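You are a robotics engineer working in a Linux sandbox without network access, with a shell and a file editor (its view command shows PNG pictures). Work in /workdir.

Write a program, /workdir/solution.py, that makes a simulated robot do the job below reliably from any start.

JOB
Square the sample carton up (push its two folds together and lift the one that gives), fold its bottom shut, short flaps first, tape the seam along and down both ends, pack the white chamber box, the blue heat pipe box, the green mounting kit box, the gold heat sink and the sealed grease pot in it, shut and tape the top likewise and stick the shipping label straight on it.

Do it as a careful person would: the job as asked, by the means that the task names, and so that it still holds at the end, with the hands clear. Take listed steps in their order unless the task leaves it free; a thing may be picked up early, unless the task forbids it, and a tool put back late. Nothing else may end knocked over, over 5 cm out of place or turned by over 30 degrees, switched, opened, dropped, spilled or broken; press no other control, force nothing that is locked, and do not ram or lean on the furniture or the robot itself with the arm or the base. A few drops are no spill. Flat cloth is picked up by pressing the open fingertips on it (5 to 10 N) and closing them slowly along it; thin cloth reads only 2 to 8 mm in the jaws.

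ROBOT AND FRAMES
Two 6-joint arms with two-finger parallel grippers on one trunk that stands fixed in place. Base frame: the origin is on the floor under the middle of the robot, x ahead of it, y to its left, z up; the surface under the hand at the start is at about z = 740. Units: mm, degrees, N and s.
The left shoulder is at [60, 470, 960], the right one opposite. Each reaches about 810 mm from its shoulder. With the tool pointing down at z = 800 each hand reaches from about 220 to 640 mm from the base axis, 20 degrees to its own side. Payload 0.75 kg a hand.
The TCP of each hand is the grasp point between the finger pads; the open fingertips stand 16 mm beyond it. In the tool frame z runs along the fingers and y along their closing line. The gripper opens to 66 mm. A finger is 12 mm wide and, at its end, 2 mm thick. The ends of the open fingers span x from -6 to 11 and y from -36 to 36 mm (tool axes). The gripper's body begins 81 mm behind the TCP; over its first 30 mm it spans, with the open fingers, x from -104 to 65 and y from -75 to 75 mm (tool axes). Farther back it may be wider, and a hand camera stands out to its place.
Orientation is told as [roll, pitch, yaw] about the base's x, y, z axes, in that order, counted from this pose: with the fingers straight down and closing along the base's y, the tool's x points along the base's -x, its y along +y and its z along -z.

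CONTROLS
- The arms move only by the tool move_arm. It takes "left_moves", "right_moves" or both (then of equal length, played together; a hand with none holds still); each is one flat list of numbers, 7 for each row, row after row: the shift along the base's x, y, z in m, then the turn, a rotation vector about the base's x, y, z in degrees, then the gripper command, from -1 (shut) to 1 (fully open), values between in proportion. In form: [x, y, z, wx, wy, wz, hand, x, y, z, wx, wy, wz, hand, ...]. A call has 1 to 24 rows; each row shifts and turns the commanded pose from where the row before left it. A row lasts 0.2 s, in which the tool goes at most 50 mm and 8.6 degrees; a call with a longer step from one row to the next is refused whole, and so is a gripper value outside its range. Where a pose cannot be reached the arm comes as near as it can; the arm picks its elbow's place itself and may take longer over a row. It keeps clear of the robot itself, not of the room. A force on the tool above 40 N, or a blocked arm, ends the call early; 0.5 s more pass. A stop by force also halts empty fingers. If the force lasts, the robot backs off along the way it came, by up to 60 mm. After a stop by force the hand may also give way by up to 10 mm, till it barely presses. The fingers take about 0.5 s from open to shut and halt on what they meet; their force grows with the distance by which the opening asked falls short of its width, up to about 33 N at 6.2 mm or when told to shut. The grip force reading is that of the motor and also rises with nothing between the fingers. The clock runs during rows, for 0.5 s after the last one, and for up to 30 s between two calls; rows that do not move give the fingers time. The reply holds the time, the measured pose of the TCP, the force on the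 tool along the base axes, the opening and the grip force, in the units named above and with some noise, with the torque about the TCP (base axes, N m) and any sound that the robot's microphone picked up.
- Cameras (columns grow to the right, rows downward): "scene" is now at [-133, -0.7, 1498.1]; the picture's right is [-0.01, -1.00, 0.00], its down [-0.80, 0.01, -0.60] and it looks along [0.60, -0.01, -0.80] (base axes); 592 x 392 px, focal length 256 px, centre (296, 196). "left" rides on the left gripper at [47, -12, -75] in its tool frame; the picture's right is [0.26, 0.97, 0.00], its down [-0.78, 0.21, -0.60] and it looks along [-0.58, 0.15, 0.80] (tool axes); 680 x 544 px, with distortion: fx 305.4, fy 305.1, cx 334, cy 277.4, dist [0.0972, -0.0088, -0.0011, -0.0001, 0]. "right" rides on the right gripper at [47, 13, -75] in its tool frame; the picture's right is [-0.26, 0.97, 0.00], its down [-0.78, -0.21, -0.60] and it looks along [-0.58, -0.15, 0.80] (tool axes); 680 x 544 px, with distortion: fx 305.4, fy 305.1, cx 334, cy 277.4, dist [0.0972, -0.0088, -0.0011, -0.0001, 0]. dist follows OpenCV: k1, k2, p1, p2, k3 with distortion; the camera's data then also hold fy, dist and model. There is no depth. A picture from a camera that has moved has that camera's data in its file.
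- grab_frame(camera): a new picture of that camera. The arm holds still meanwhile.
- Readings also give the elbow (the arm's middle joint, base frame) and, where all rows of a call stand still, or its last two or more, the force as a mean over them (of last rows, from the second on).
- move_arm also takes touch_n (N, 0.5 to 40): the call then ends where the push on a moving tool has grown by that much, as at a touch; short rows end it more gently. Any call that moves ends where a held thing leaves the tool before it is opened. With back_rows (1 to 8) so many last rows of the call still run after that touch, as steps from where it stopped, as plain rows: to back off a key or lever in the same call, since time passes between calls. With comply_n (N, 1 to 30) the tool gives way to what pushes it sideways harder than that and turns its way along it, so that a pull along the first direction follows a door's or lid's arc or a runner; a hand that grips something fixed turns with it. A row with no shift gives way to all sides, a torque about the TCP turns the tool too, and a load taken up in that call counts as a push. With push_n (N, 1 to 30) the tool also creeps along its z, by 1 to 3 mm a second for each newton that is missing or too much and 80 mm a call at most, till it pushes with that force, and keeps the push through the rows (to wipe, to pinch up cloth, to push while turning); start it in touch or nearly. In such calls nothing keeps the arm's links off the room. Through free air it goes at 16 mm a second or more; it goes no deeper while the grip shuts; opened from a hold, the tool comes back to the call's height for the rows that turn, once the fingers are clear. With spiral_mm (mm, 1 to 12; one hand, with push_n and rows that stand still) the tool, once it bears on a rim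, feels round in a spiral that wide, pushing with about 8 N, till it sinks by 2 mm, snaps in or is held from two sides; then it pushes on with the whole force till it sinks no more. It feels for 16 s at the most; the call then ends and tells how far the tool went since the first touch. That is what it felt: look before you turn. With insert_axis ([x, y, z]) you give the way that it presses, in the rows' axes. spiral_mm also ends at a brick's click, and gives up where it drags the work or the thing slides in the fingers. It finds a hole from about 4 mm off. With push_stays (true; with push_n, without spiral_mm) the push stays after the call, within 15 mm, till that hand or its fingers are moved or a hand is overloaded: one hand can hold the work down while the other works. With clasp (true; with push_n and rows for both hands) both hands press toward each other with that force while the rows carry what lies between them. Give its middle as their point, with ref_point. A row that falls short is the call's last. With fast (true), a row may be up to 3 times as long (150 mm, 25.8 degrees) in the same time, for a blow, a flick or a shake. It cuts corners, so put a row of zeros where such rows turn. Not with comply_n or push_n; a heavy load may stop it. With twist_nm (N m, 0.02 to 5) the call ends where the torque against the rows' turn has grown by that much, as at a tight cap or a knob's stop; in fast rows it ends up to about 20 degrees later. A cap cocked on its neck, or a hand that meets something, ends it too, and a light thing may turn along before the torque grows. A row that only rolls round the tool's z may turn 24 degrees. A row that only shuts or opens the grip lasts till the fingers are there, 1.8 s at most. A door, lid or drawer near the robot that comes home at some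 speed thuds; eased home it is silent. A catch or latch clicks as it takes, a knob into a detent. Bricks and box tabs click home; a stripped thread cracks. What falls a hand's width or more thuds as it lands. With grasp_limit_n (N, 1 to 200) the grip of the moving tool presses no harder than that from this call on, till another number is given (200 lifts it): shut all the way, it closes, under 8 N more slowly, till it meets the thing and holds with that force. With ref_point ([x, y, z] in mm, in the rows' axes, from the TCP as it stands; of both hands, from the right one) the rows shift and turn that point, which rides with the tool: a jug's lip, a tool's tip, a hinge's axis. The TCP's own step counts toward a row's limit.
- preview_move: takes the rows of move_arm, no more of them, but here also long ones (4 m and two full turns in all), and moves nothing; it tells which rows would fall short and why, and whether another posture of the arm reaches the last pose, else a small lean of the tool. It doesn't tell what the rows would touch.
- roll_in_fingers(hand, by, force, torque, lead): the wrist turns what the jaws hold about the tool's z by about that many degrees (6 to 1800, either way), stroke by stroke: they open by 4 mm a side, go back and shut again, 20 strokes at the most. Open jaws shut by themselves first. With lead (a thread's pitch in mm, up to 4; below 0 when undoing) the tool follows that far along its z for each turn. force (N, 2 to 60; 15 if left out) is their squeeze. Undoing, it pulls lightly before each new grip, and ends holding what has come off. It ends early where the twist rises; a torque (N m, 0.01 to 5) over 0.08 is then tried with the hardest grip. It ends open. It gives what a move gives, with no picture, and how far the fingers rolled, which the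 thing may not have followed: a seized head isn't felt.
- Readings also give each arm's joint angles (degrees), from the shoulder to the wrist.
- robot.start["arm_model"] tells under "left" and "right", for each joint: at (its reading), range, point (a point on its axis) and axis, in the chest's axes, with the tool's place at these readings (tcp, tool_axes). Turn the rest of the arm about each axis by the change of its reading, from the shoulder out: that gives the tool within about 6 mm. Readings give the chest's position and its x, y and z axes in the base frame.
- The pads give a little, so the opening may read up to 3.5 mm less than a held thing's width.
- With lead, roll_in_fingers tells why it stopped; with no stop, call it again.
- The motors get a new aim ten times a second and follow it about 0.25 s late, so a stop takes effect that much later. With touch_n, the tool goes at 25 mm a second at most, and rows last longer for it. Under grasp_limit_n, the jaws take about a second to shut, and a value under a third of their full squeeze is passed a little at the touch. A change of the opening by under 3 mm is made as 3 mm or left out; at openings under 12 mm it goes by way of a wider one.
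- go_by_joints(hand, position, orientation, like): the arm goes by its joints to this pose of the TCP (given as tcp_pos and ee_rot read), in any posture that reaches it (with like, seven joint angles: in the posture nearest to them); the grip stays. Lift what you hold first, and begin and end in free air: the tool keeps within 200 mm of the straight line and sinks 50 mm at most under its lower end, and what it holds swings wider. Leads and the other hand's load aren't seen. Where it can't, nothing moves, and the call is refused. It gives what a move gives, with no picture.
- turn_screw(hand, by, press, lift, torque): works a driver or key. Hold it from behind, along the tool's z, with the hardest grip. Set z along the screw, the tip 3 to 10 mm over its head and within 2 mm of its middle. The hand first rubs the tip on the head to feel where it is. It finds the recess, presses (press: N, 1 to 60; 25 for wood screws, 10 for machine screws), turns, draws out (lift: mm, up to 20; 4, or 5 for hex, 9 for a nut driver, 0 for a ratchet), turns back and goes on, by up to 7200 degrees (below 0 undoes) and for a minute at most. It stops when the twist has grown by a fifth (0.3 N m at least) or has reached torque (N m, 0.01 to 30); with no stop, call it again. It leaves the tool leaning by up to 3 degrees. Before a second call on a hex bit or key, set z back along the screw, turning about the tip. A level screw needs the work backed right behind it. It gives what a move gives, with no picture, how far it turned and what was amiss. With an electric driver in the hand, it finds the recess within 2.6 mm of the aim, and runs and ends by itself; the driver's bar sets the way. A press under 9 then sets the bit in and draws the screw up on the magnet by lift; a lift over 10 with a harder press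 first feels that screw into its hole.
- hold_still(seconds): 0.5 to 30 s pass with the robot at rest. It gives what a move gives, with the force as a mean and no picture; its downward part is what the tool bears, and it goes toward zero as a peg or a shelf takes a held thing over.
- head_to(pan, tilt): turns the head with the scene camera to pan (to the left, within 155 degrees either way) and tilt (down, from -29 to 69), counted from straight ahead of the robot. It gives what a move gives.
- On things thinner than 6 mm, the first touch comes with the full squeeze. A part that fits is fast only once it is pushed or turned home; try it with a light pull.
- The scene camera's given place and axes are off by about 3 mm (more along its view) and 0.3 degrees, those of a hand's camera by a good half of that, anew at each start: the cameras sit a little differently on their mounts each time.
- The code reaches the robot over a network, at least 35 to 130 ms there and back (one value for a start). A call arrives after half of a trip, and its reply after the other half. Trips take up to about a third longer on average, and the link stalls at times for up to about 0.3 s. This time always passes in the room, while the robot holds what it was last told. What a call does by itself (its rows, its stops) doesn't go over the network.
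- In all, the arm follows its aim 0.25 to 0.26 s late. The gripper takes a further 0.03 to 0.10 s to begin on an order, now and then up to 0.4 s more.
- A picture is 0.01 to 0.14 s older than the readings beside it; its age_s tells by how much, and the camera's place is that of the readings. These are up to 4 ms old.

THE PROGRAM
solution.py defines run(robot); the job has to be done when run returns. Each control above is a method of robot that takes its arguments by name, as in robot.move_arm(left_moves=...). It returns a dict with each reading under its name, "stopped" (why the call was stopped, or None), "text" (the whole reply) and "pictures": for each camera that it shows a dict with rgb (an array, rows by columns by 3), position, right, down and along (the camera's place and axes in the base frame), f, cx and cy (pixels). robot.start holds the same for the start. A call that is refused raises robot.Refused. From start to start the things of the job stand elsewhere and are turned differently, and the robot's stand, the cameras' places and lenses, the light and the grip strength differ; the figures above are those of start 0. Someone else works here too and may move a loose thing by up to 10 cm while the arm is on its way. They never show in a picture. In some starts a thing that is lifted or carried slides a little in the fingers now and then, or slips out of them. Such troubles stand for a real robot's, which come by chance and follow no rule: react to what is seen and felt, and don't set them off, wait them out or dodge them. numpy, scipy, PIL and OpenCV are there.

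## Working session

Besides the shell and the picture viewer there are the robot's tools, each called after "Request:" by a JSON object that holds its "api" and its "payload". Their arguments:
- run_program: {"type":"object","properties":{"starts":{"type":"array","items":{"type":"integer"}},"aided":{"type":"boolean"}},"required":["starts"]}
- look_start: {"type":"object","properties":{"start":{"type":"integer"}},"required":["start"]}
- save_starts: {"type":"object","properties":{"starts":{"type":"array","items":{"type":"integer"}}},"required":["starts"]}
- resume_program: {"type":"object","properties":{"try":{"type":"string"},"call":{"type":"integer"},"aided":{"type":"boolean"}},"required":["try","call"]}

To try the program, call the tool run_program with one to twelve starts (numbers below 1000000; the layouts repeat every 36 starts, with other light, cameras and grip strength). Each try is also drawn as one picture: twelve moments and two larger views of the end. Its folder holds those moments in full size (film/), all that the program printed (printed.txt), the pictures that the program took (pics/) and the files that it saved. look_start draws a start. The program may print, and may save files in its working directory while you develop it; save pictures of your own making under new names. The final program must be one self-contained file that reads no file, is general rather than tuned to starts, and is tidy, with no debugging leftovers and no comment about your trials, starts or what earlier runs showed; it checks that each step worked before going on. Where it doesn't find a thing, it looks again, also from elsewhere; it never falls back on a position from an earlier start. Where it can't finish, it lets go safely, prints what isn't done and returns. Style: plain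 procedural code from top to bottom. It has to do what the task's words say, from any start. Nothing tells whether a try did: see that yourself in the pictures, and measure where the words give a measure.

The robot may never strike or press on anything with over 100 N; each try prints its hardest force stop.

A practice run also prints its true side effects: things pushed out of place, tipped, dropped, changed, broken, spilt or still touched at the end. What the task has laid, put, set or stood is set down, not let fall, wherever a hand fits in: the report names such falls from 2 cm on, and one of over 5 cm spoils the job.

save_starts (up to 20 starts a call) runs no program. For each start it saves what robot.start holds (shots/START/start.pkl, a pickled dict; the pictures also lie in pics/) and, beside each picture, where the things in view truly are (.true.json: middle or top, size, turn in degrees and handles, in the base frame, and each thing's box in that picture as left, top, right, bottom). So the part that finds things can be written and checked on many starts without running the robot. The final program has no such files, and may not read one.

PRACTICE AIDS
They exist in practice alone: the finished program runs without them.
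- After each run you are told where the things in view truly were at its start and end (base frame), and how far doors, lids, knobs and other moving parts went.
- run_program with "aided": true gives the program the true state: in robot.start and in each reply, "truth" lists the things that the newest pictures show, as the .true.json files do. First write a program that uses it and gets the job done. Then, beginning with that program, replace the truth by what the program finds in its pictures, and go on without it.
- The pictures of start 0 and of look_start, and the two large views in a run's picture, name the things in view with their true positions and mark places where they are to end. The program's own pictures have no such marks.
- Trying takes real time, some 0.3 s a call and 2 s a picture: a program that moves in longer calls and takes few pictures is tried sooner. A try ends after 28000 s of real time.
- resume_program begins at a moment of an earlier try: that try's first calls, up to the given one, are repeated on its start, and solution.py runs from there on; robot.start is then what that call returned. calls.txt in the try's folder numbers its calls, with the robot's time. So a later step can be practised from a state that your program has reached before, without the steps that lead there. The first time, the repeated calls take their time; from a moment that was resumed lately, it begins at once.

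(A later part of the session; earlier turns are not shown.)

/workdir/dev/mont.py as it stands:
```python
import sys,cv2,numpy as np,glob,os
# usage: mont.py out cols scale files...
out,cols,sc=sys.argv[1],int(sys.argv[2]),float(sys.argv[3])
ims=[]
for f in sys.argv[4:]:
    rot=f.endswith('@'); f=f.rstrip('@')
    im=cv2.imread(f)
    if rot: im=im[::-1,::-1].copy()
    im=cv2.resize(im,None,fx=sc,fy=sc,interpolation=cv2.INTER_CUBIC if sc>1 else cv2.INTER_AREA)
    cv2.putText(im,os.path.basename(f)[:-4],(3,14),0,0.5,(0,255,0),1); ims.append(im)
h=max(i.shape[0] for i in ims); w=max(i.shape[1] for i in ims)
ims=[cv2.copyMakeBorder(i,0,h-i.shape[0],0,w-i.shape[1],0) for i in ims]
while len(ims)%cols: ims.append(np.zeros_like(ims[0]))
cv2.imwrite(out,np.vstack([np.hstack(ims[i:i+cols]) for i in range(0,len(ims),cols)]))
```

View /workdir/v/m.png

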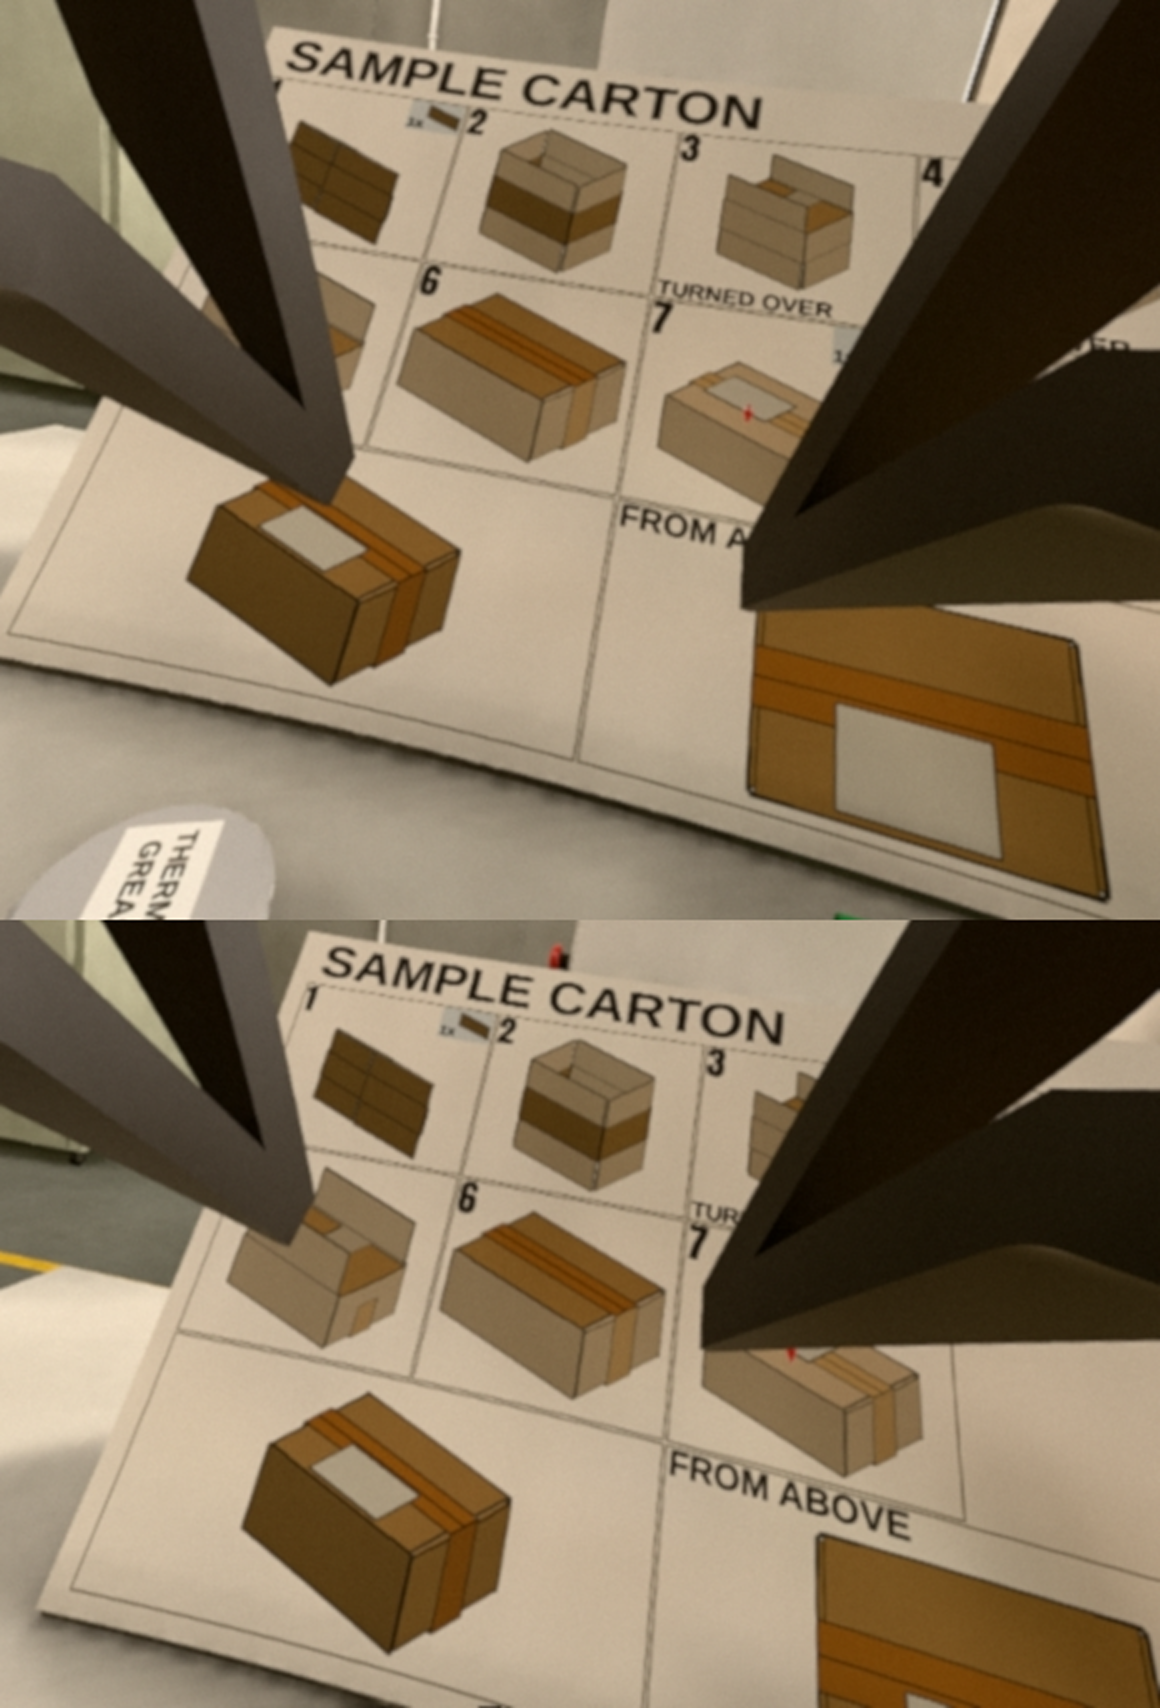

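View /workdir/v/a.png

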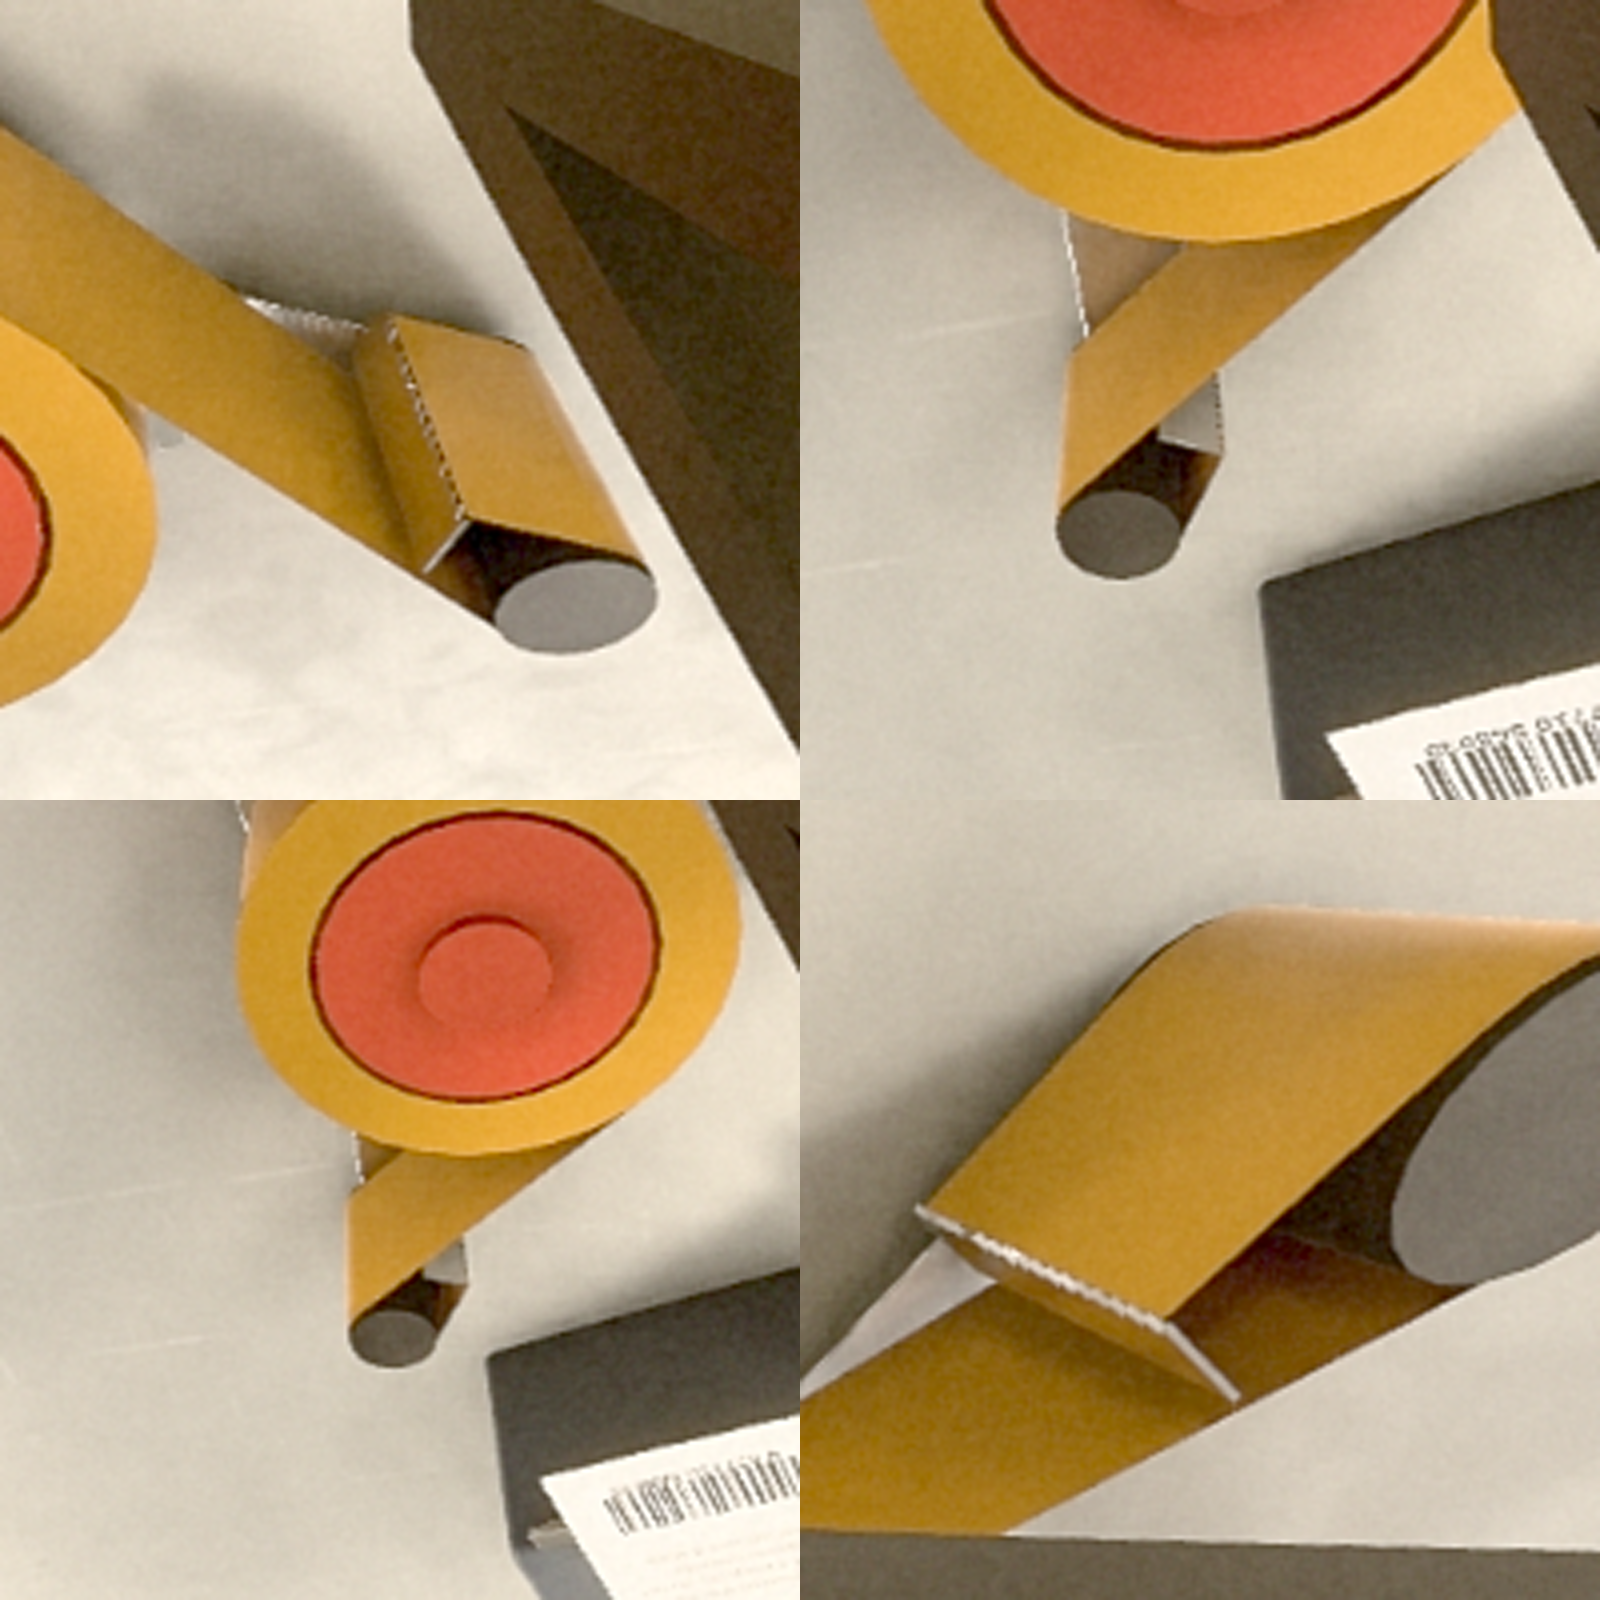

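```bash
cd /workdir
python3 -c "
import json,numpy as np
acc={}
for i in range(36):
    T={}
    for c in ('scene','left','right'):
        for t in json.load(open(f'shots/{i}/pics/000_{c}.true.json'))['things']:
            T[t['name']]=t
    if 'sample carton' not in T or 'sample carton back wall' not in T: continue
    c=np.array(T['sample carton']['centre']); d=np.array(T['sample carton back wall']['pivot'])-c
    a=np.arctan2(d[1],d[0])
    R=np.array([[np.cos(a),-np.sin(a),0],[np.sin(a),np.cos(a),0],[0,0,1]])
    c[2]=740
    for n,t in T.items():
        if 'carton' in n:
            for k in ('centre','pivot','top'):
                if k in t: acc.setdefault((n,k),[]).append(R.T@(np.array(t[k])-c))
for k,v in sorted(acc.items()): print(k,len(v),np.mean(v,0).round(1),np.std(v,0).round(1))
import pickle
for i in (0,1,2,3,4):
    d=pickle.load(open(f'shots/{i}/start.pkl','rb'))
    for c,p in d['pictures'].items(): print(i,c,p['position'],p['f'],p['cx'],p['cy'],p.get('fy'),p.get('dist'),p['rgb'].shape)
    print(d['head pan, tilt'],d['chest position'])
"
```

```text
('sample carton', 'centre') 32 [0. 0. 2.] [0. 0. 0.]
('sample carton back bottom flap', 'centre') 32 [170.  -93.8  12. ] [0.5 0.3 0. ]
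('sample carton back bottom flap', 'pivot') 32 [169.8 -50.7  12. ] [0.5 0.3 0. ]
('sample carton back top flap', 'centre') 32 [169.9  93.9  12. ] [0.4 0.4 0. ]
('sample carton back top flap', 'pivot') 32 [170.   50.8  12. ] [0.4 0.3 0. ]
('sample carton back wall', 'centre') 32 [169.9  -0.   12. ] [0.4 0.3 0. ]
('sample carton back wall', 'pivot') 32 [289.9  -0.   10. ] [0.4 0.  0. ]
('sample carton front bottom flap', 'centre') 29 [  0.1 -93.9   2. ] [0.4 0.4 0. ]
('sample carton front bottom flap', 'pivot') 29 [ -0.  -50.7   2. ] [0.4 0.4 0. ]
('sample carton front top flap', 'centre') 32 [ 0.1 93.9  2. ] [0.4 0.4 0. ]
('sample carton front top flap', 'pivot') 32 [ 0.1 50.7  2. ] [0.4 0.5 0. ]
('sample carton inside', 'top') 32 [  0.  -44.6  88. ] [0.4 0.4 0. ]
('sample carton left bottom flap', 'centre') 32 [-35.2 -90.    9. ] [0.4 0.4 0. ]
('sample carton left bottom flap', 'pivot') 32 [-35.1 -46.8   9. ] [0.4 0.5 0. ]
('sample carton left top flap', 'centre') 32 [-35.   89.9   9. ] [0.4 0.4 0. ]
('sample carton left top flap', 'pivot') 32 [-35.1  46.8   9. ] [0.4 0.4 0. ]
('sample carton left wall', 'centre') 32 [-35.2   0.    9. ] [0.3 0.4 0. ]
('sample carton left wall', 'pivot') 32 [49.9 -0.1 10. ] [0.4 0.4 0. ]
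0 scene [-1.3300e+02 -7.0000e-01  1.4981e+03] 256.2 296.0 196.0 None None (392, 592, 3)
0 right [ 286.3 -107.6 1073.2] 305.4 334.0 277.4 305.1 [ 0.0972 -0.0088 -0.0011 -0.0001  0.    ] (544, 680, 3)
0 left [ 224.1   90.4 1134.7] 305.4 334.0 277.4 305.1 [ 0.0972 -0.0088 -0.0011 -0.0001  0.    ] (544, 680, 3)
[-0.5, 53.1] [-0.2, 0.1, 960.2]
1 scene [-136.2    7.  1494.5] 258.3 296.0 196.0 None None (392, 592, 3)
1 right [ 302.   -50.6 1056.1] 305.4 334.0 277.4 305.1 [ 0.0972 -0.0088 -0.0011 -0.0001  0.    ] (544, 680, 3)
1 left [ 322.5  182.7 1098.9] 305.4 334.0 277.4 305.1 [ 0.0972 -0.0088 -0.0011 -0.0001  0.    ] (544, 680, 3)
[5.7, 55.9] [0.1, -0.1, 960.0]
2 scene [-131.3  -21.3 1504.8] 301.1 296.0 196.0 None None (392, 592, 3)
2 right [ 347.  -290.4 1135.7] 305.4 334.0 277.4 305.1 [ 0.0972 -0.0088 -0.0011 -0.0001  0.    ] (544, 680, 3)
2 left [ 241.2   25.8 1132.3] 305.4 334.0 277.4 305.1 [ 0.0972 -0.0088 -0.0011 -0.0001  0.    ] (544, 680, 3)
[-15.7, 48.1] [-0.0, 0.0, 960.0]
3 scene [-1.2340e+02  1.5000e+00  1.5133e+03] 306.9 296.0 196.0 None None (392, 592, 3)
3 right [ 241.3  -21.1 1127.7] 305.4 334.0 277.4 305.1 [ 0.0972 -0.0088 -0.0011 -0.0001  0.    ] (544, 680, 3)
3 left [ 334.9  300.7 1056.2] 305.4 334.0 277.4 305.1 [ 0.0972 -0.0088 -0.0011 -0.0001  0.    ] (544, 680, 3)
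[1.0, 42.0] [0.1, 0.0, 959.9]
4 scene [-127.8    6.3 1505.8] 242.4 296.0 196.0 None None (392, 592, 3)
4 right [ 286.4 -109.  1115.5] 305.4 334.0 277.4 305.1 [ 0.0972 -0.0088 -0.0011 -0.0001  0.    ] (544, 680, 3)
4 left [ 404.8  290.  1051.3] 305.4 334.0 277.4 305.1 [ 0.0972 -0.0088 -0.0011 -0.0001  0.    ] (544, 680, 3)
[4.6, 47.3] [-0.2, -0.0, 960.1]
```

```bash
cd /workdir/dev; cat > kin.py <<'EOF'
import numpy as np, cv2, time, pickle
from scipy.spatial.transform import Rotation as Rot
from scipy.optimize import least_squares
DOWN = np.diag([-1.0, 1.0, -1.0])
SIDE = {'left': -1.0, 'right': 1.0}
LIMITS = np.array([[-175, 175], [-104, 70], [2, 178], [-175, 175], [-105, 126], [-175, 175]], float)
def A(*v): return np.array(v, float)
def unit(v):
    v = np.asarray(v, float); return v / np.linalg.norm(v)
def rot_of(rpy): return Rot.from_euler('xyz', rpy, degrees=True).as_matrix() @ DOWN
def rpy_of(R): return Rot.from_matrix(R @ DOWN).as_euler('xyz', degrees=True)
def rv(v): return cv2.Rodrigues(np.radians(np.asarray(v, float)))[0]
def rvof(R): return np.degrees(Rot.from_matrix(R).as_rotvec())
def Rx(a):
    c, s = np.cos(np.radians(a)), np.sin(np.radians(a)); return np.array([[1, 0, 0], [0, c, -s], [0, s, c]])
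def Ry(a):
    c, s = np.cos(np.radians(a)), np.sin(np.radians(a)); return np.array([[c, 0, s], [0, 1, 0], [-s, 0, c]])
def Rz(a):
    c, s = np.cos(np.radians(a)), np.sin(np.radians(a)); return np.array([[c, -s, 0], [s, c, 0], [0, 0, 1]])
def wrap(a): return (a + 180) % 360 - 180
def frame(z, y=None, x=None):
    z = unit(z)
    if y is not None:
        y = np.asarray(y, float); y = unit(y - z * (y @ z)); x = np.cross(y, z)
    else:
        x = np.asarray(x, float); x = unit(x - z * (x @ z)); y = np.cross(z, x)
    return np.column_stack([x, y, z])
def shoulder(h): return A(60, -470 * SIDE[h], 960)
def chain(h, q):
    R1 = Rz(q[0]); R2 = R1 @ Ry(q[1]); R3 = R2 @ Ry(q[2]); R4 = R3 @ Rz(q[3]); R5 = R4 @ Ry(q[4]); R6 = R5 @ Rz(q[5])
    s = shoulder(h); e = s + R2 @ A(59.55, 0, 300); w = e + 300 * R3[:, 2]
    return w + 199.7 * R6[:, 2], R6, np.array([s, s, e, e, w, w]), np.array([R1[:, 2], R2[:, 1], R3[:, 1], R4[:, 2], R5[:, 1], R6[:, 2]])
def fk(h, q): return chain(h, q)[:2]
def ik(h, p, R, near=None, margin=1.0):
    w = p - 199.7 * R[:, 2] - shoulder(h)
    up, d = np.hypot(59.55, 300), np.linalg.norm(w)
    c = (d * d - up * up - 300 ** 2) / (2 * up * 300)
    if abs(c) > 0.995: return None
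    bend = np.arccos(c); lean = np.degrees(np.arctan2(59.55, 300))
    a1 = np.degrees(np.arctan2(w[1], w[0]))
    a2 = np.degrees(np.arctan2(np.hypot(w[0], w[1]), w[2]) - np.arctan2(300 * np.sin(bend), up + 300 * np.cos(bend))) - lean
    a3 = np.degrees(bend) + lean
    M = (Rz(a1) @ Ry(a2 + a3)).T @ R
    out = []
    for s in (1, -1):
        q = A(a1, a2, a3, np.degrees(np.arctan2(s * M[1, 2], s * M[0, 2])), s * np.degrees(np.arccos(np.clip(M[2, 2], -1, 1))), np.degrees(np.arctan2(s * M[2, 1], -s * M[2, 0])))
        if np.all(q > LIMITS[:, 0] + margin) and np.all(q < LIMITS[:, 1] - margin): out.append(q)
    if not out: return None
    near = A(0, 0, 90, 0, 60, 0) if near is None else near
    return min(out, key=lambda q: np.abs(q - near)[3:].sum())
def joints_of(r, h):
    q = np.array(r[h + '_joint angles'], float)[[0, 1, 3, 4, 5, 6]]
    return q * A(SIDE[h], 1, 1, SIDE[h], 1, SIDE[h])
def project(cam, P):
    c = (np.asarray(P, float) - cam['p']) @ cam['R']
    z = np.maximum(c[..., 2], 1e-3); x, y = c[..., 0] / z, c[..., 1] / z
    k1, k2, p1, p2 = cam['dist'][:4]
    r2 = np.minimum(x * x + y * y, 3.5); g = 1 + k1 * r2 + k2 * r2 * r2
    return np.stack([cam['fx'] * (x * g + 2 * p1 * x * y + p2 * (r2 + 2 * x * x)) + cam['cx'], cam['fy'] * (y * g + p1 * (r2 + 2 * y * y) + 2 * p2 * x * y) + cam['cy']], -1)
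def rays(cam, uv):
    uv = np.asarray(uv, float).reshape(-1, 1, 2)
    K = np.array([[cam['fx'], 0, cam['cx']], [0, cam['fy'], cam['cy']], [0, 0, 1]])
    xy = cv2.undistortPoints(uv, K, cam['dist']).reshape(-1, 2)
    return np.column_stack([xy, np.ones(len(xy))]) @ cam['R'].T
def on_plane(cam, uv, z):
    d = rays(cam, uv); return cam['p'] + d * ((z - cam['p'][2]) / d[:, 2])[:, None]
def camera_of(pic):
    R = np.column_stack([pic['right'], pic['down'], pic['along']]).astype(float)
    u, _, v = np.linalg.svd(R)
    return {'p': np.array(pic['position'], float), 'R': u @ v, 'fx': float(pic['f']), 'fy': float(pic.get('fy', pic['f'])), 'cx': float(pic['cx']), 'cy': float(pic['cy']), 'dist': np.array(pic.get('dist', [0] * 5), float), 'rgb': pic.get('rgb')}
EOF
cat > mot0.py <<'EOF'
S = {}
LOG = []
def note(r):
    S['r'] = r
    return r
def read(h):
    r = S['r']; return np.array(r[h + '_tcp_pos'], float), rot_of(r[h + '_ee_rot'])
def begin(robot):
    S['robot'] = robot; note(robot.start)
    S['cmd'] = {h: read(h) for h in ('left', 'right')}
    S['grip'] = {'left': 1.0, 'right': 1.0}
def show(tag, h):
    r = S['r']; p, R = read(h); c, C = S['cmd'][h]
    print(tag, h, 't=%.1f' % r['time_s'], 'p', p.round(1), 'err', (p - c).round(1), 'rerr', rvof(R @ C.T).round(1), 'F', r[h + '_force'], 'w', r[h + '_width'], r[h+'_finger_force'], 'q', joints_of(r, h), r['stopped'])
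def play(paths, **kw):
    rows = {}
    for h, path in paths.items():
        c, C = S['cmd'][h]; rows[h] = []
        for p, R, g in path:
            if g is not None: S['grip'][h] = g
            rows[h].append(list((p - c) / 1000) + list(rvof(R @ C.T)) + [S['grip'][h]]); c, C = p, R
        S['cmd'][h] = (c, C)
    n = len(rows[h])
    for i in range(0, n, 24):
        r = note(S['robot'].move_arm(**{h + '_moves': [float(v) for row in rows[h][i:i + 24] for v in row] for h in rows}, **kw))
        if r['stopped']:
            print('STOP', r['stopped'])
            for h in paths: S['cmd'][h] = read(h)
            break
    return r
def go(goal, step=45, ang=8, hold=0, **kw):
    n = 1
    for h, (p, R, g) in goal.items():
        c, C = S['cmd'][h]
        n = max(n, int(np.ceil(np.linalg.norm(p - c) / step)), int(np.ceil(np.linalg.norm(rvof(R @ C.T)) / ang)))
    paths = {}
    for h, (p, R, g) in goal.items():
        c, C = S['cmd'][h]; w = rvof(R @ C.T)
        paths[h] = [(c + (p - c) * min(1, (i + 1) / n), rv(w * min(1, (i + 1) / n)) @ C, g) for i in range(n + hold)]
    return play(paths, **kw)
def swing(goal, hold=0):
    n = 1; Q = {}
    for h, (p, R, g) in goal.items():
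        q0 = ik(h, *S['cmd'][h], near=joints_of(S['r'], h), margin=-5); q1 = ik(h, p, R, near=q0); Q[h] = (q0, q1)
        P = [fk(h, q0 + (q1 - q0) * t) for t in np.linspace(0, 1, 21)]
        n = max([n] + [int(np.ceil(max(np.linalg.norm(a[0] - b[0]) / 45, np.linalg.norm(rvof(a[1] @ b[1].T)) / 8) * 20)) for a, b in zip(P, P[1:])])
    return play({h: [fk(h, q0 + (q1 - q0) * min(1, (i + 1) / n)) + (goal[h][2],) for i in range(n + hold)] for h, (q0, q1) in Q.items()})
def snap(cam, tag=''):
    r = S['robot'].grab_frame(camera=cam)
    c = camera_of(r['pictures'][cam])
    LOG.append({'name': cam, 'tag': tag, 'cam': c, 'r': {k: v for k, v in S['r'].items() if k not in ('pictures', 'text')}, 'truth': r.get('truth'), 'cmd': dict(S['cmd'])})
    return c
def dump(): pickle.dump(LOG, open('log.pkl', 'wb'))
EOF
python3 - <<'EOF'
import sys; sys.path.insert(0,'/workdir/dev')
from kin import *
for i in (0,1,2,3):
    d=pickle.load(open(f'/workdir/shots/{i}/start.pkl','rb'))
    for h in SIDE:
        q=joints_of(d,h); p,R=fk(h,q); R0=rot_of(d[h+'_ee_rot']); p0=np.array(d[h+'_tcp_pos'])
        c=camera_of(d['pictures'][h])
        print(h,(p-p0).round(2),rvof(R@R0.T).round(2),(ik(h,p0,R0)-q).round(2),(R0.T@(c['p']-p0)).round(1),rvof(R0.T@c['R']).round(2))
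EOF
cat > e2.py <<'EOF'
def run(robot):
    begin(robot)
    T = {t['name']: t for t in robot.start['truth']}
    ins = T['sample carton inside']; Rc = Rz(ins['yaw'])
    mid = np.array(ins['top']) + Rc @ A(85, 45, 0); mid[2] = 750
    park = {h: (A(280, -400 * SIDE[h], 1080), DOWN, 1) for h in SIDE}
    mount = {}
    for h in SIDE:
        c = camera_of(robot.start['pictures'][h]); p, R = read(h); mount[h] = (R.T @ (c['p'] - p), R.T @ c['R'])
    swing(park); snap('scene')
    rng = np.random.default_rng(1)
    for h in SIDE:
        k = 0
        while k < 26:
            q0 = joints_of(S['r'], h)
            p = A(rng.uniform(230, 600), -SIDE[h] * rng.uniform(-150, 400), rng.uniform(880, 1100))
            z = unit(A(0, 0, -1) + np.append(rng.normal(0, 0.8, 2), 0))
            R = frame(z, x=np.append(rng.normal(0, 1, 2), 0))
            q = ik(h, p, R, margin=8)
            if q is None or q[4] < 15 or abs(q[3]) > 120 or abs(q[5]) > 150: continue
            P = [fk(h, q0 + (q - q0) * t) for t in np.linspace(0, 1, 15)]
            if min(a[0][2] for a in P) < 875 or min(a[0][0] for a in P) < 220 or max(a[0][0] for a in P) > 620: continue
            if min((a + B @ v)[2] for a, B in P for v in (A(-104, 0, -90), A(65, 0, -90), A(0, 75, -90), A(0, -75, -90))) < 880: continue
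            cam = dict(camera_of(robot.start['pictures'][h]), p=p + R @ mount[h][0], R=R @ mount[h][1])
            uv = project(cam, [mid + Rc @ A(a, b, 0) for a in (-205, -35, 205) for b in (-135, 135)])
            ok = (uv[:, 0] > 10) & (uv[:, 0] < 670) & (uv[:, 1] > 10) & ((uv[:, 1] < 190) | ((abs(uv[:, 0] - 335) < 90) & (uv[:, 1] < 520)))
            if ok.sum() < 4: continue
            swing({h: (p, R, 1)}, hold=2); show(k, h); snap(h); k += 1
        swing({h: park[h]})
    dump()
EOF
cat kin.py mot0.py e2.py > ../solution.py
```

```text
left [-0.11 -0.11  0.28] [-0.01  0.07 -0.01] [-0.01 -0.04  0.1   0.07 -0.1  -0.02] [ 47.3 -12.7 -76.3] [-31.12 -23.94  72.51]
right [-0.43  0.1   0.17] [-0.05  0.03  0.1 ] [-0.06 -0.    0.03  0.01 -0.09  0.04] [ 47.1  11.9 -74.7] [-25.61 -33.39 100.89]
left [0.   0.06 0.21] [-0.01 -0.01 -0.09] [-0.01  0.02  0.01  0.   -0.02 -0.1 ] [ 47.4 -12.8 -76.4] [-31.12 -23.97  72.43]
right [ 0.62 -0.19  0.18] [ 0.03  0.01 -0.  ] [ 0.08 -0.03  0.08 -0.02 -0.03  0.08] [ 46.7  12.  -74.8] [-25.56 -33.3  100.78]
left [ 0.19 -0.06 -0.12] [-0.05  0.01 -0.02] [-0.03  0.01 -0.04  0.03  0.07 -0.04] [ 46.9 -12.5 -76.1] [-31.16 -24.    72.27]
right [-0.42  0.16 -0.44] [0.03 0.16 0.1 ] [ 0.   -0.03 -0.05 -0.1  -0.05  0.1 ] [ 47.3  12.9 -74.4] [-25.74 -33.31 100.68]
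left [-0.43 -0.05  0.12] [ 0.01  0.13 -0.1 ] [ 0.01 -0.    0.03  0.05 -0.14 -0.1 ] [ 46.7 -12.7 -76. ] [-31.17 -23.91  72.57]
right [-0.2   0.25  0.46] [0.08 0.03 0.1 ] [-0.01 -0.01  0.1  -0.06 -0.04  0.08] [ 47.   12.7 -74.8] [-25.68 -33.3  100.91]
```

Request:
{"api": "run_program", "payload": {"starts": [0,5], "aided": true}}

```text
start 0: the simulator could not run this start; take another

start 5: the simulator could not run this start; take another
```

```bash
cd /workdir/runs; ls -la --time-style=full-iso */printed.txt */solution.py
```

```text
-rw-r--r-- 1 agent agent 7370 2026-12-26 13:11:23.091909244 +0000 004_start0/printed.txt
-rw-r--r-- 1 agent agent 3868 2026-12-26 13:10:28.990847004 +0000 004_start0/solution.py
-rw-r--r-- 1 agent agent 7356 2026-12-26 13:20:25.263932112 +0000 005_start0/printed.txt
-rw-r--r-- 1 agent agent 8538 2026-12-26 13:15:18.515818038 +0000 005_start0/solution.py
-rw-r--r-- 1 agent agent 7131 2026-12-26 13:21:15.105375090 +0000 005_start5/printed.txt
-rw-r--r-- 1 agent agent 8538 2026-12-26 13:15:18.356405584 +0000 005_start5/solution.py
```

```bash
cd /workdir/runs; for d in 005_start0 005_start5; do ls $d $d/pics | tr '\n' ' ' | cut -c1-400; echo; wc -l $d/printed.txt; tail -n 3 $d/printed.txt | cut -c1-260; done; ps aux | grep -v 'ps aux' | tail -8; ls -la --time-style=full-iso 005_start0/pics | sed -n '10,14p;$p'
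```

```text
005_start0: pics printed.txt solution.py  005_start0/pics: 000_left.json 000_left.png 000_right.json 000_right.png 000_scene.json 000_scene.png 002_scene.json 002_scene.png 004_left.json 004_left.png 007_left.json 007_left.png 009_left.json 009_left.png 012_left.json 012_left.png 014_left.json 014_left.png 017_left.json 017_left.png 019_left.json 019_left.png 021_left.json 021_left.png 023_left.js

45 005_start0/printed.txt
16 right t=141.3 p [ 396.2  -96.  1087.1] err [-0.5  2.1  3.8] rerr [-1.4  1.2 -0.3] F [-10.2, -12.9, -9.0] w 65.9 0.0 q [  51.7   38.9   25.9  -10.4  116.  -119.4] None
17 right t=147.6 p [ 564.3 -256.8 1185.4] err [176.3  49.3 145.3] rerr [ 10.4 -32.3 -28.8] F [10.3, 3.0, 0.1] w 65.9 0.2 q [  22.1   -1.    96.8   16.5    7.5 -174.4] None
18 right t=148.9 p [ 631.5 -217.6 1239.4] err [ 171.8 -182.4  300.7] rerr [ 47.8 -56.5   4.4] F [-9.0, -3.4, -2.1] w 65.9 0.0 q [  24.6   13.2   80.1   16.8   -8.8 -175.9] None
005_start5: pics printed.txt solution.py  005_start5/pics: 000_left.json 000_left.png 000_right.json 000_right.png 000_scene.json 000_scene.png 002_scene.json 002_scene.png 004_left.json 004_left.png 007_left.json 007_left.png 009_left.json 009_left.png 013_left.json 013_left.png 015_left.json 015_left.png 018_left.json 018_left.png 022_left.json 022_left.png 026_left.json 026_left.png 029_left.js

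44 005_start5/printed.txt
15 right t=185.2 p [425.1 -99.3 916.3] err [ 137.9 -174.9   -3.4] rerr [-25.3  49.  160.8] F [-4.2, -8.8, 2.2] w 66.0 0.1 q [  59.7   68.9   16.9  -49.3  121.7 -121.4] None
16 right t=186.1 p [ 429.3 -104.7  920.9] err [ 42.7  65.8 -96.6] rerr [ -16.9  -26.4 -141.6] F [-0.6, -1.9, 2.1] w 66.0 0.1 q [  58.9   70.2   13.   -49.8  123.5 -123.3] None
17 right t=194.4 p [261.3 -75.9 843.8] err [-247.5  180.6 -229.9] rerr [  81.7 -106.1   19.7] F [13.4, 2.7, 18.7] w 66.0 0.1 q [  42.    57.6  116.7  123.6  108.  -130.5] None
root      1067  0.0  0.0      0     0 ?        I    13:07   0:00 [kworker/u8:1-events_unbound]
root      1185  0.0  0.0      0     0 ?        I    13:10   0:01 [kworker/0:1-events]
root      1333  0.1  0.0      0     0 ?        I    21:01   0:00 [kworker/0:2-events]
root      1334  0.0  0.0      0     0 ?        I    21:01   0:00 [kworker/1:1-virtio_vsock]
root      1335  0.1  0.0      0     0 ?        I    21:01   0:00 [kdamond.0]
agent     1462  0.0  0.0   5868  3028 ?        S    21:02   0:00 bash /dev/fd/3
agent     1463  0.0  0.0   5608  2540 ?        S    21:02   0:00 bash /dev/fd/3
agent     1479  0.0  0.0   7696  3340 ?        S    21:02   0:00 tail -8
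-rw-r--r-- 1 agent agent    193 1970-01-01 00:00:00.000000000 +0000 002_scene.json
-rw-r--r-- 1 agent agent 358556 1970-01-01 00:00:00.000000000 +0000 002_scene.png
-rw-r--r-- 1 agent agent    277 1970-01-01 00:00:00.000000000 +0000 004_left.json
-rw-r--r-- 1 agent agent 436397 1970-01-01 00:00:00.000000000 +0000 004_left.png
-rw-r--r-- 1 agent agent    279 1970-01-01 00:00:00.000000000 +0000 007_left.json
-rw-r--r-- 1 agent agent 589093 1970-01-01 00:00:00.000000000 +0000 122_right.png
```

```bash
cd /workdir
cat > dev/dog.py <<'EOF'
import threading, os, sys, traceback
def watchdog(seconds):
    main = threading.main_thread().ident
    def bark():
        print('WATCHDOG'); traceback.print_stack(sys._current_frames()[main], file=sys.stdout); sys.stdout.flush(); os._exit(3)
    t = threading.Timer(seconds, bark); t.daemon = True; t.start()
EOF
cut -c1-200 runs/005_start0/printed.txt | sed 's/ w 6[0-9.]* [0-9.]*//; s/  */ /g' | awk 'NR%2==0 || NR>40'; grep -c . runs/005_start5/printed.txt;  sed 's/ w 6[0-9.]* [0-9.]*//; s/  */ /g' runs/005_start5/printed.txt | tail -n 8
```

```text
1 left t=10.3 p [523.8 196.7 959.3] err [-4.4 0. -0.5] rerr [ 0.8 2. -0.1] F [-12.9, 5.2, -3.4] q [-25. 28.4 70.9 -16.2 68.2 122.3] None
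3 left t=15.6 p [ 230.7 -31. 1047.6] err [-0.7 2.2 0.4] rerr [ 1.3 1.7 -0.2] F [-0.6, 14.0, -5.5] q [-82.6 24.2 65.3 32.4 78.4 45. ] None
5 left t=21.3 p [ 358.2 -69.1 1127.5] err [ 88.2 -204.4 192. ] rerr [ 31.1 -36. -5.1] F [-1.3, 6.2, -1.3] q [-68.1 45.1 14.1 22.2 88.5 75.6] None
7 left t=23.3 p [ 360.9 -62.7 1123.7] err [ 46.1 -323.2 32.7] rerr [ 35.1 -18.4 -47.3] F [-1.6, 3.8, -2.1] q [-66.9 45.1 13.7 20. 90.2 74.8] None
9 left t=28.8 p [ 4.8720e+02 -6.0000e-01 1.0374e+03] err [ -87.5 -284.8 113.3] rerr [ 24.1 -43. -103.4] F [8.6, -10.8, 4.7] q [-49.4 33.8 52.3 6.3 57.1 174.9] None
11 left t=32.5 p [ 344. -16.2 1139. ] err [114. 16.8 195.3] rerr [ 9.3 -7.6 -76.1] F [-2.5, 5.8, -2.8] q [-65.8 41. 14.6 17.7 102.1 97.9] None
13 left t=38.5 p [ 420.1 80.8 1085.1] err [183.3 176. 89.8] rerr [ 44.5 -12.8 -75.3] F [1.4, -1.9, 3.4] q [-44.8 44.2 16. -7.1 114.6 12.5] None
15 left t=43.7 p [ 435.7 258.2 1107.6] err [88.9 -2.7 42.2] rerr [ 27.8 -45.1 -41.1] F [7.4, -5.5, 1.9] q [-21.5 -17.5 120. -48.3 23.4 173.9] None
17 left t=54.6 p [ 429.4 221.2 1078.3] err [ 90.8 -29.1 12.4] rerr [ -6.6 -12.7 -13.2] F [3.7, -2.4, -2.8] q [-19.9 -9.1 115.6 -60.8 38.4 175. ] None
19 left t=56.6 p [ 440.1 208.2 1077.2] err [107.7 -0.9 21.8] rerr [-25.1 75.5 82.2] F [-8.0, 3.5, -3.3] q [-21.6 -6. 111.4 -56.6 38.5 175.4] None
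21 left t=61.2 p [ 385.1 123.3 1075.5] err [106.5 35.6 24.8] rerr [-12.5 -21.3 -52.4] F [-9.9, 8.5, -6.7] q [-40.8 13.6 71.6 -14.7 81.6 94.5] None
23 left t=72.6 p [ 508.7 423.9 1053.5] err [94.7 42. 4.7] rerr [ 17. -34.6 -28.5] F [-2.1, -0.9, -5.6] q [ 10.8 17.1 77.4 -40.3 90. 2.9] None
25 left t=78.0 p [ 482.4 99.5 1047.1] err [154.3 84.5 -28.8] rerr [-20.1 -31.6 -54.3] F [-9.6, 6.1, -3.3] q [-32.4 49.8 16.9 -27.1 107.5 23.4] None
1 right t=86.0 p [ 361.9 31.7 1025.3] err [-0.5 -2.1 1.3] rerr [-1. -0.4 -0.4] F [-6.9, -13.2, -3.6] q [5.890e+01 3.370e+01 4.960e+01 1.000e-01 7.570e+01 1.034e+02] None
3 right t=94.5 p [ 334.1 -242.9 961.7] err [-0. -0.9 -2.3] rerr [-1.7 2.7 -0.3] F [7.8, 6.2, -0.1] q [ 39.9 -13.9 129.8 -1. 33.9 -128.2] None
5 right t=100.0 p [ 265.6 -320.2 1006.4] err [-0. 0.8 4.3] rerr [-0.7 2. -0.4] F [2.7, 8.3, -0.8] q [ 72. -18.7 133.7 -49.2 81. -13.6] None
7 right t=107.4 p [ 356. -176.2 1071.8] err [ 3.4 2.6 -9.8] rerr [-0.7 1.6 -0.8] F [-0.2, 1.5, -5.1] q [26.8 14.8 78. 40.7 98.6 29.8] None
9 right t=113.7 p [ 239.8 -233.7 965.3] err [ 0.3 -0.7 2.6] rerr [-0.6 1.8 0.9] F [6.8, 5.1, 0.3] q [ 43.3 -30. 146.8 32.2 27.3 -76.2] None
11 right t=119.3 p [ 264.4 -259.2 961.3] err [-0.8 -2.4 0.1] rerr [-1.2 2.1 0.1] F [1.1, -0.1, -5.0] q [ 76.4 -7.4 132.4 -52.2 71.1 1.7] None
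13 right t=129.5 p [ 297.2 -238.3 1023.1] err [-0.1 1.2 1. ] rerr [-0.9 0.4 -0.5] F [8.7, 4.7, 0.9] q [ 19.8 -18. 129.1 53.3 59.4 46.8] None
14 right t=136.9 p [ 239.8 -300.5 1049.3] err [0.4 2.1 4.2] rerr [-1.4 2.1 -0.6] F [4.0, 5.6, 3.3] q [ 58.9 -40.3 132.4 -22.2 62.3 -90.3] None
15 right t=138.9 p [ 253. -188. 1017.1] err [-1.7 -1.3 4.4] rerr [-0.7 1.6 -0.3] F [-1.2, -8.2, -3.2] q [ 75.3 -7.3 113.8 -37. 72.9 -65.9] None
16 right t=141.3 p [ 396.2 -96. 1087.1] err [-0.5 2.1 3.8] rerr [-1.4 1.2 -0.3] F [-10.2, -12.9, -9.0] q [ 51.7 38.9 25.9 -10.4 116. -119.4] None
17 right t=147.6 p [ 564.3 -256.8 1185.4] err [176.3 49.3 145.3] rerr [ 10.4 -32.3 -28.8] F [10.3, 3.0, 0.1] q [ 22.1 -1. 96.8 16.5 7.5 -174.4] None
18 right t=148.9 p [ 631.5 -217.6 1239.4] err [ 171.8 -182.4 300.7] rerr [ 47.8 -56.5 4.4] F [-9.0, -3.4, -2.1] q [ 24.6 13.2 80.1 16.8 -8.8 -175.9] None
44
10 right t=166.1 p [ 471. -297.4 998.3] err [-28. 90.3 106.5] rerr [ -9.9 -17.6 48.9] F [-14.2, -5.9, -4.5] q [ 25.6 34.9 53.1 -6.8 114. -136.8] None
11 right t=168.1 p [ 476.2 -291.1 1003.7] err [-93.1 -18.9 -83.7] rerr [-75. 40.2 -76.8] F [-4.5, -2.2, 0.1] q [ 25.6 43.1 39. -6.5 125.6 -126.4] None
12 right t=173.3 p [ 430.2 -311.6 982.7] err [ 2.7 30.9 -19.5] rerr [-58.4 -92.1 43.1] F [1.0, -0.3, 5.1] q [ 25.2 0.3 151.3 -175.2 58. -30.5] None
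13 right t=180.7 p [ 313.3 -120.4 1007.4] err [ 3.5 32.5 -35. ] rerr [-84.8 -2.1 82.9] F [1.4, 9.4, -3.6] q [ 81.2 21.8 106. -80.7 90. -123.6] None
14 right t=182.9 p [ 419.1 -288.4 913.9] err [ 2.2 33.5 -30.3] rerr [-57.5 -50.9 88.7] F [4.3, 7.3, -5.1] q [ 46. 5.3 137. -100.3 42.3 -85.8] None
15 right t=185.2 p [425.1 -99.3 916.3] err [ 137.9 -174.9 -3.4] rerr [-25.3 49. 160.8] F [-4.2, -8.8, 2.2] q [ 59.7 68.9 16.9 -49.3 121.7 -121.4] None
16 right t=186.1 p [ 429.3 -104.7 920.9] err [ 42.7 65.8 -96.6] rerr [ -16.9 -26.4 -141.6] F [-0.6, -1.9, 2.1] q [ 58.9 70.2 13. -49.8 123.5 -123.3] None
17 right t=194.4 p [261.3 -75.9 843.8] err [-247.5 180.6 -229.9] rerr [ 81.7 -106.1 19.7] F [13.4, 2.7, 18.7] q [ 42. 57.6 116.7 123.6 108. -130.5] None
```

```bash
cd /workdir/dev; cat > calfit.py <<'EOF'
from kin import *
import json,glob,re
from scipy.ndimage import map_coordinates
def load(f):
    j=json.load(open(f[:-4]+'.json')); j['rgb']=cv2.imread(f)[:,:,::-1]; return camera_of(j)
def chroma(rgb):
    f=cv2.GaussianBlur(rgb.astype(np.float32),(0,0),0.8)
    return (f[...,0]-f[...,2])/(f[...,0]+f[...,2]+20), f.mean(2)
# outline of flat carton in its frame (x along, y, z above table), each with outward normal
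def flat_edges():
    E=[]
    for s in (-1,1):
        E+=[((-116,s*137,2),(116,s*137,2),(0,s,0)),((124,s*137,14),(286,s*137,14),(0,s,0))]
    return E
if __name__=='__main__':
    for run,st in (('005_start0',0),('005_start5',5)):
        T={t['name']:t for t in json.load(open(f'/workdir/shots/{st}/pics/000_scene.true.json'))['things']}
        c=np.array(T['sample carton']['centre']); d=np.array(T['sample carton back wall']['pivot'])-c; Rc=Rz(np.degrees(np.arctan2(d[1],d[0]))); c[2]=740
        fs=sorted(glob.glob(f'/workdir/runs/{run}/pics/*t.png'))[2:]
        out=[]
        for f in fs[1::4][:12]:
            cam=load(f); im=cam['rgb'][:,:,::-1].copy()
            pts=[(-120,-137,4),(50,-135,12),(290,-137,14),(290,137,14),(50,135,12),(-120,137,4),(-120,-137,4)]
            for a,b in zip(pts,pts[1:]):
                uv=project(cam,c+np.linspace(a,b,10)@Rc.T); cv2.polylines(im,[uv.astype(np.int32)],False,(0,255,0),1)
            out.append(cv2.resize(im,None,fx=0.6,fy=0.6))
        while len(out)<12: out.append(out[0]*0)
        cv2.imwrite(f'/workdir/v/m{st}.png',np.vstack([np.hstack(out[i:i+4]) for i in (0,4,8)]))
EOF
timeout 100 python3 calfit.py
```

```text
(no output)
```

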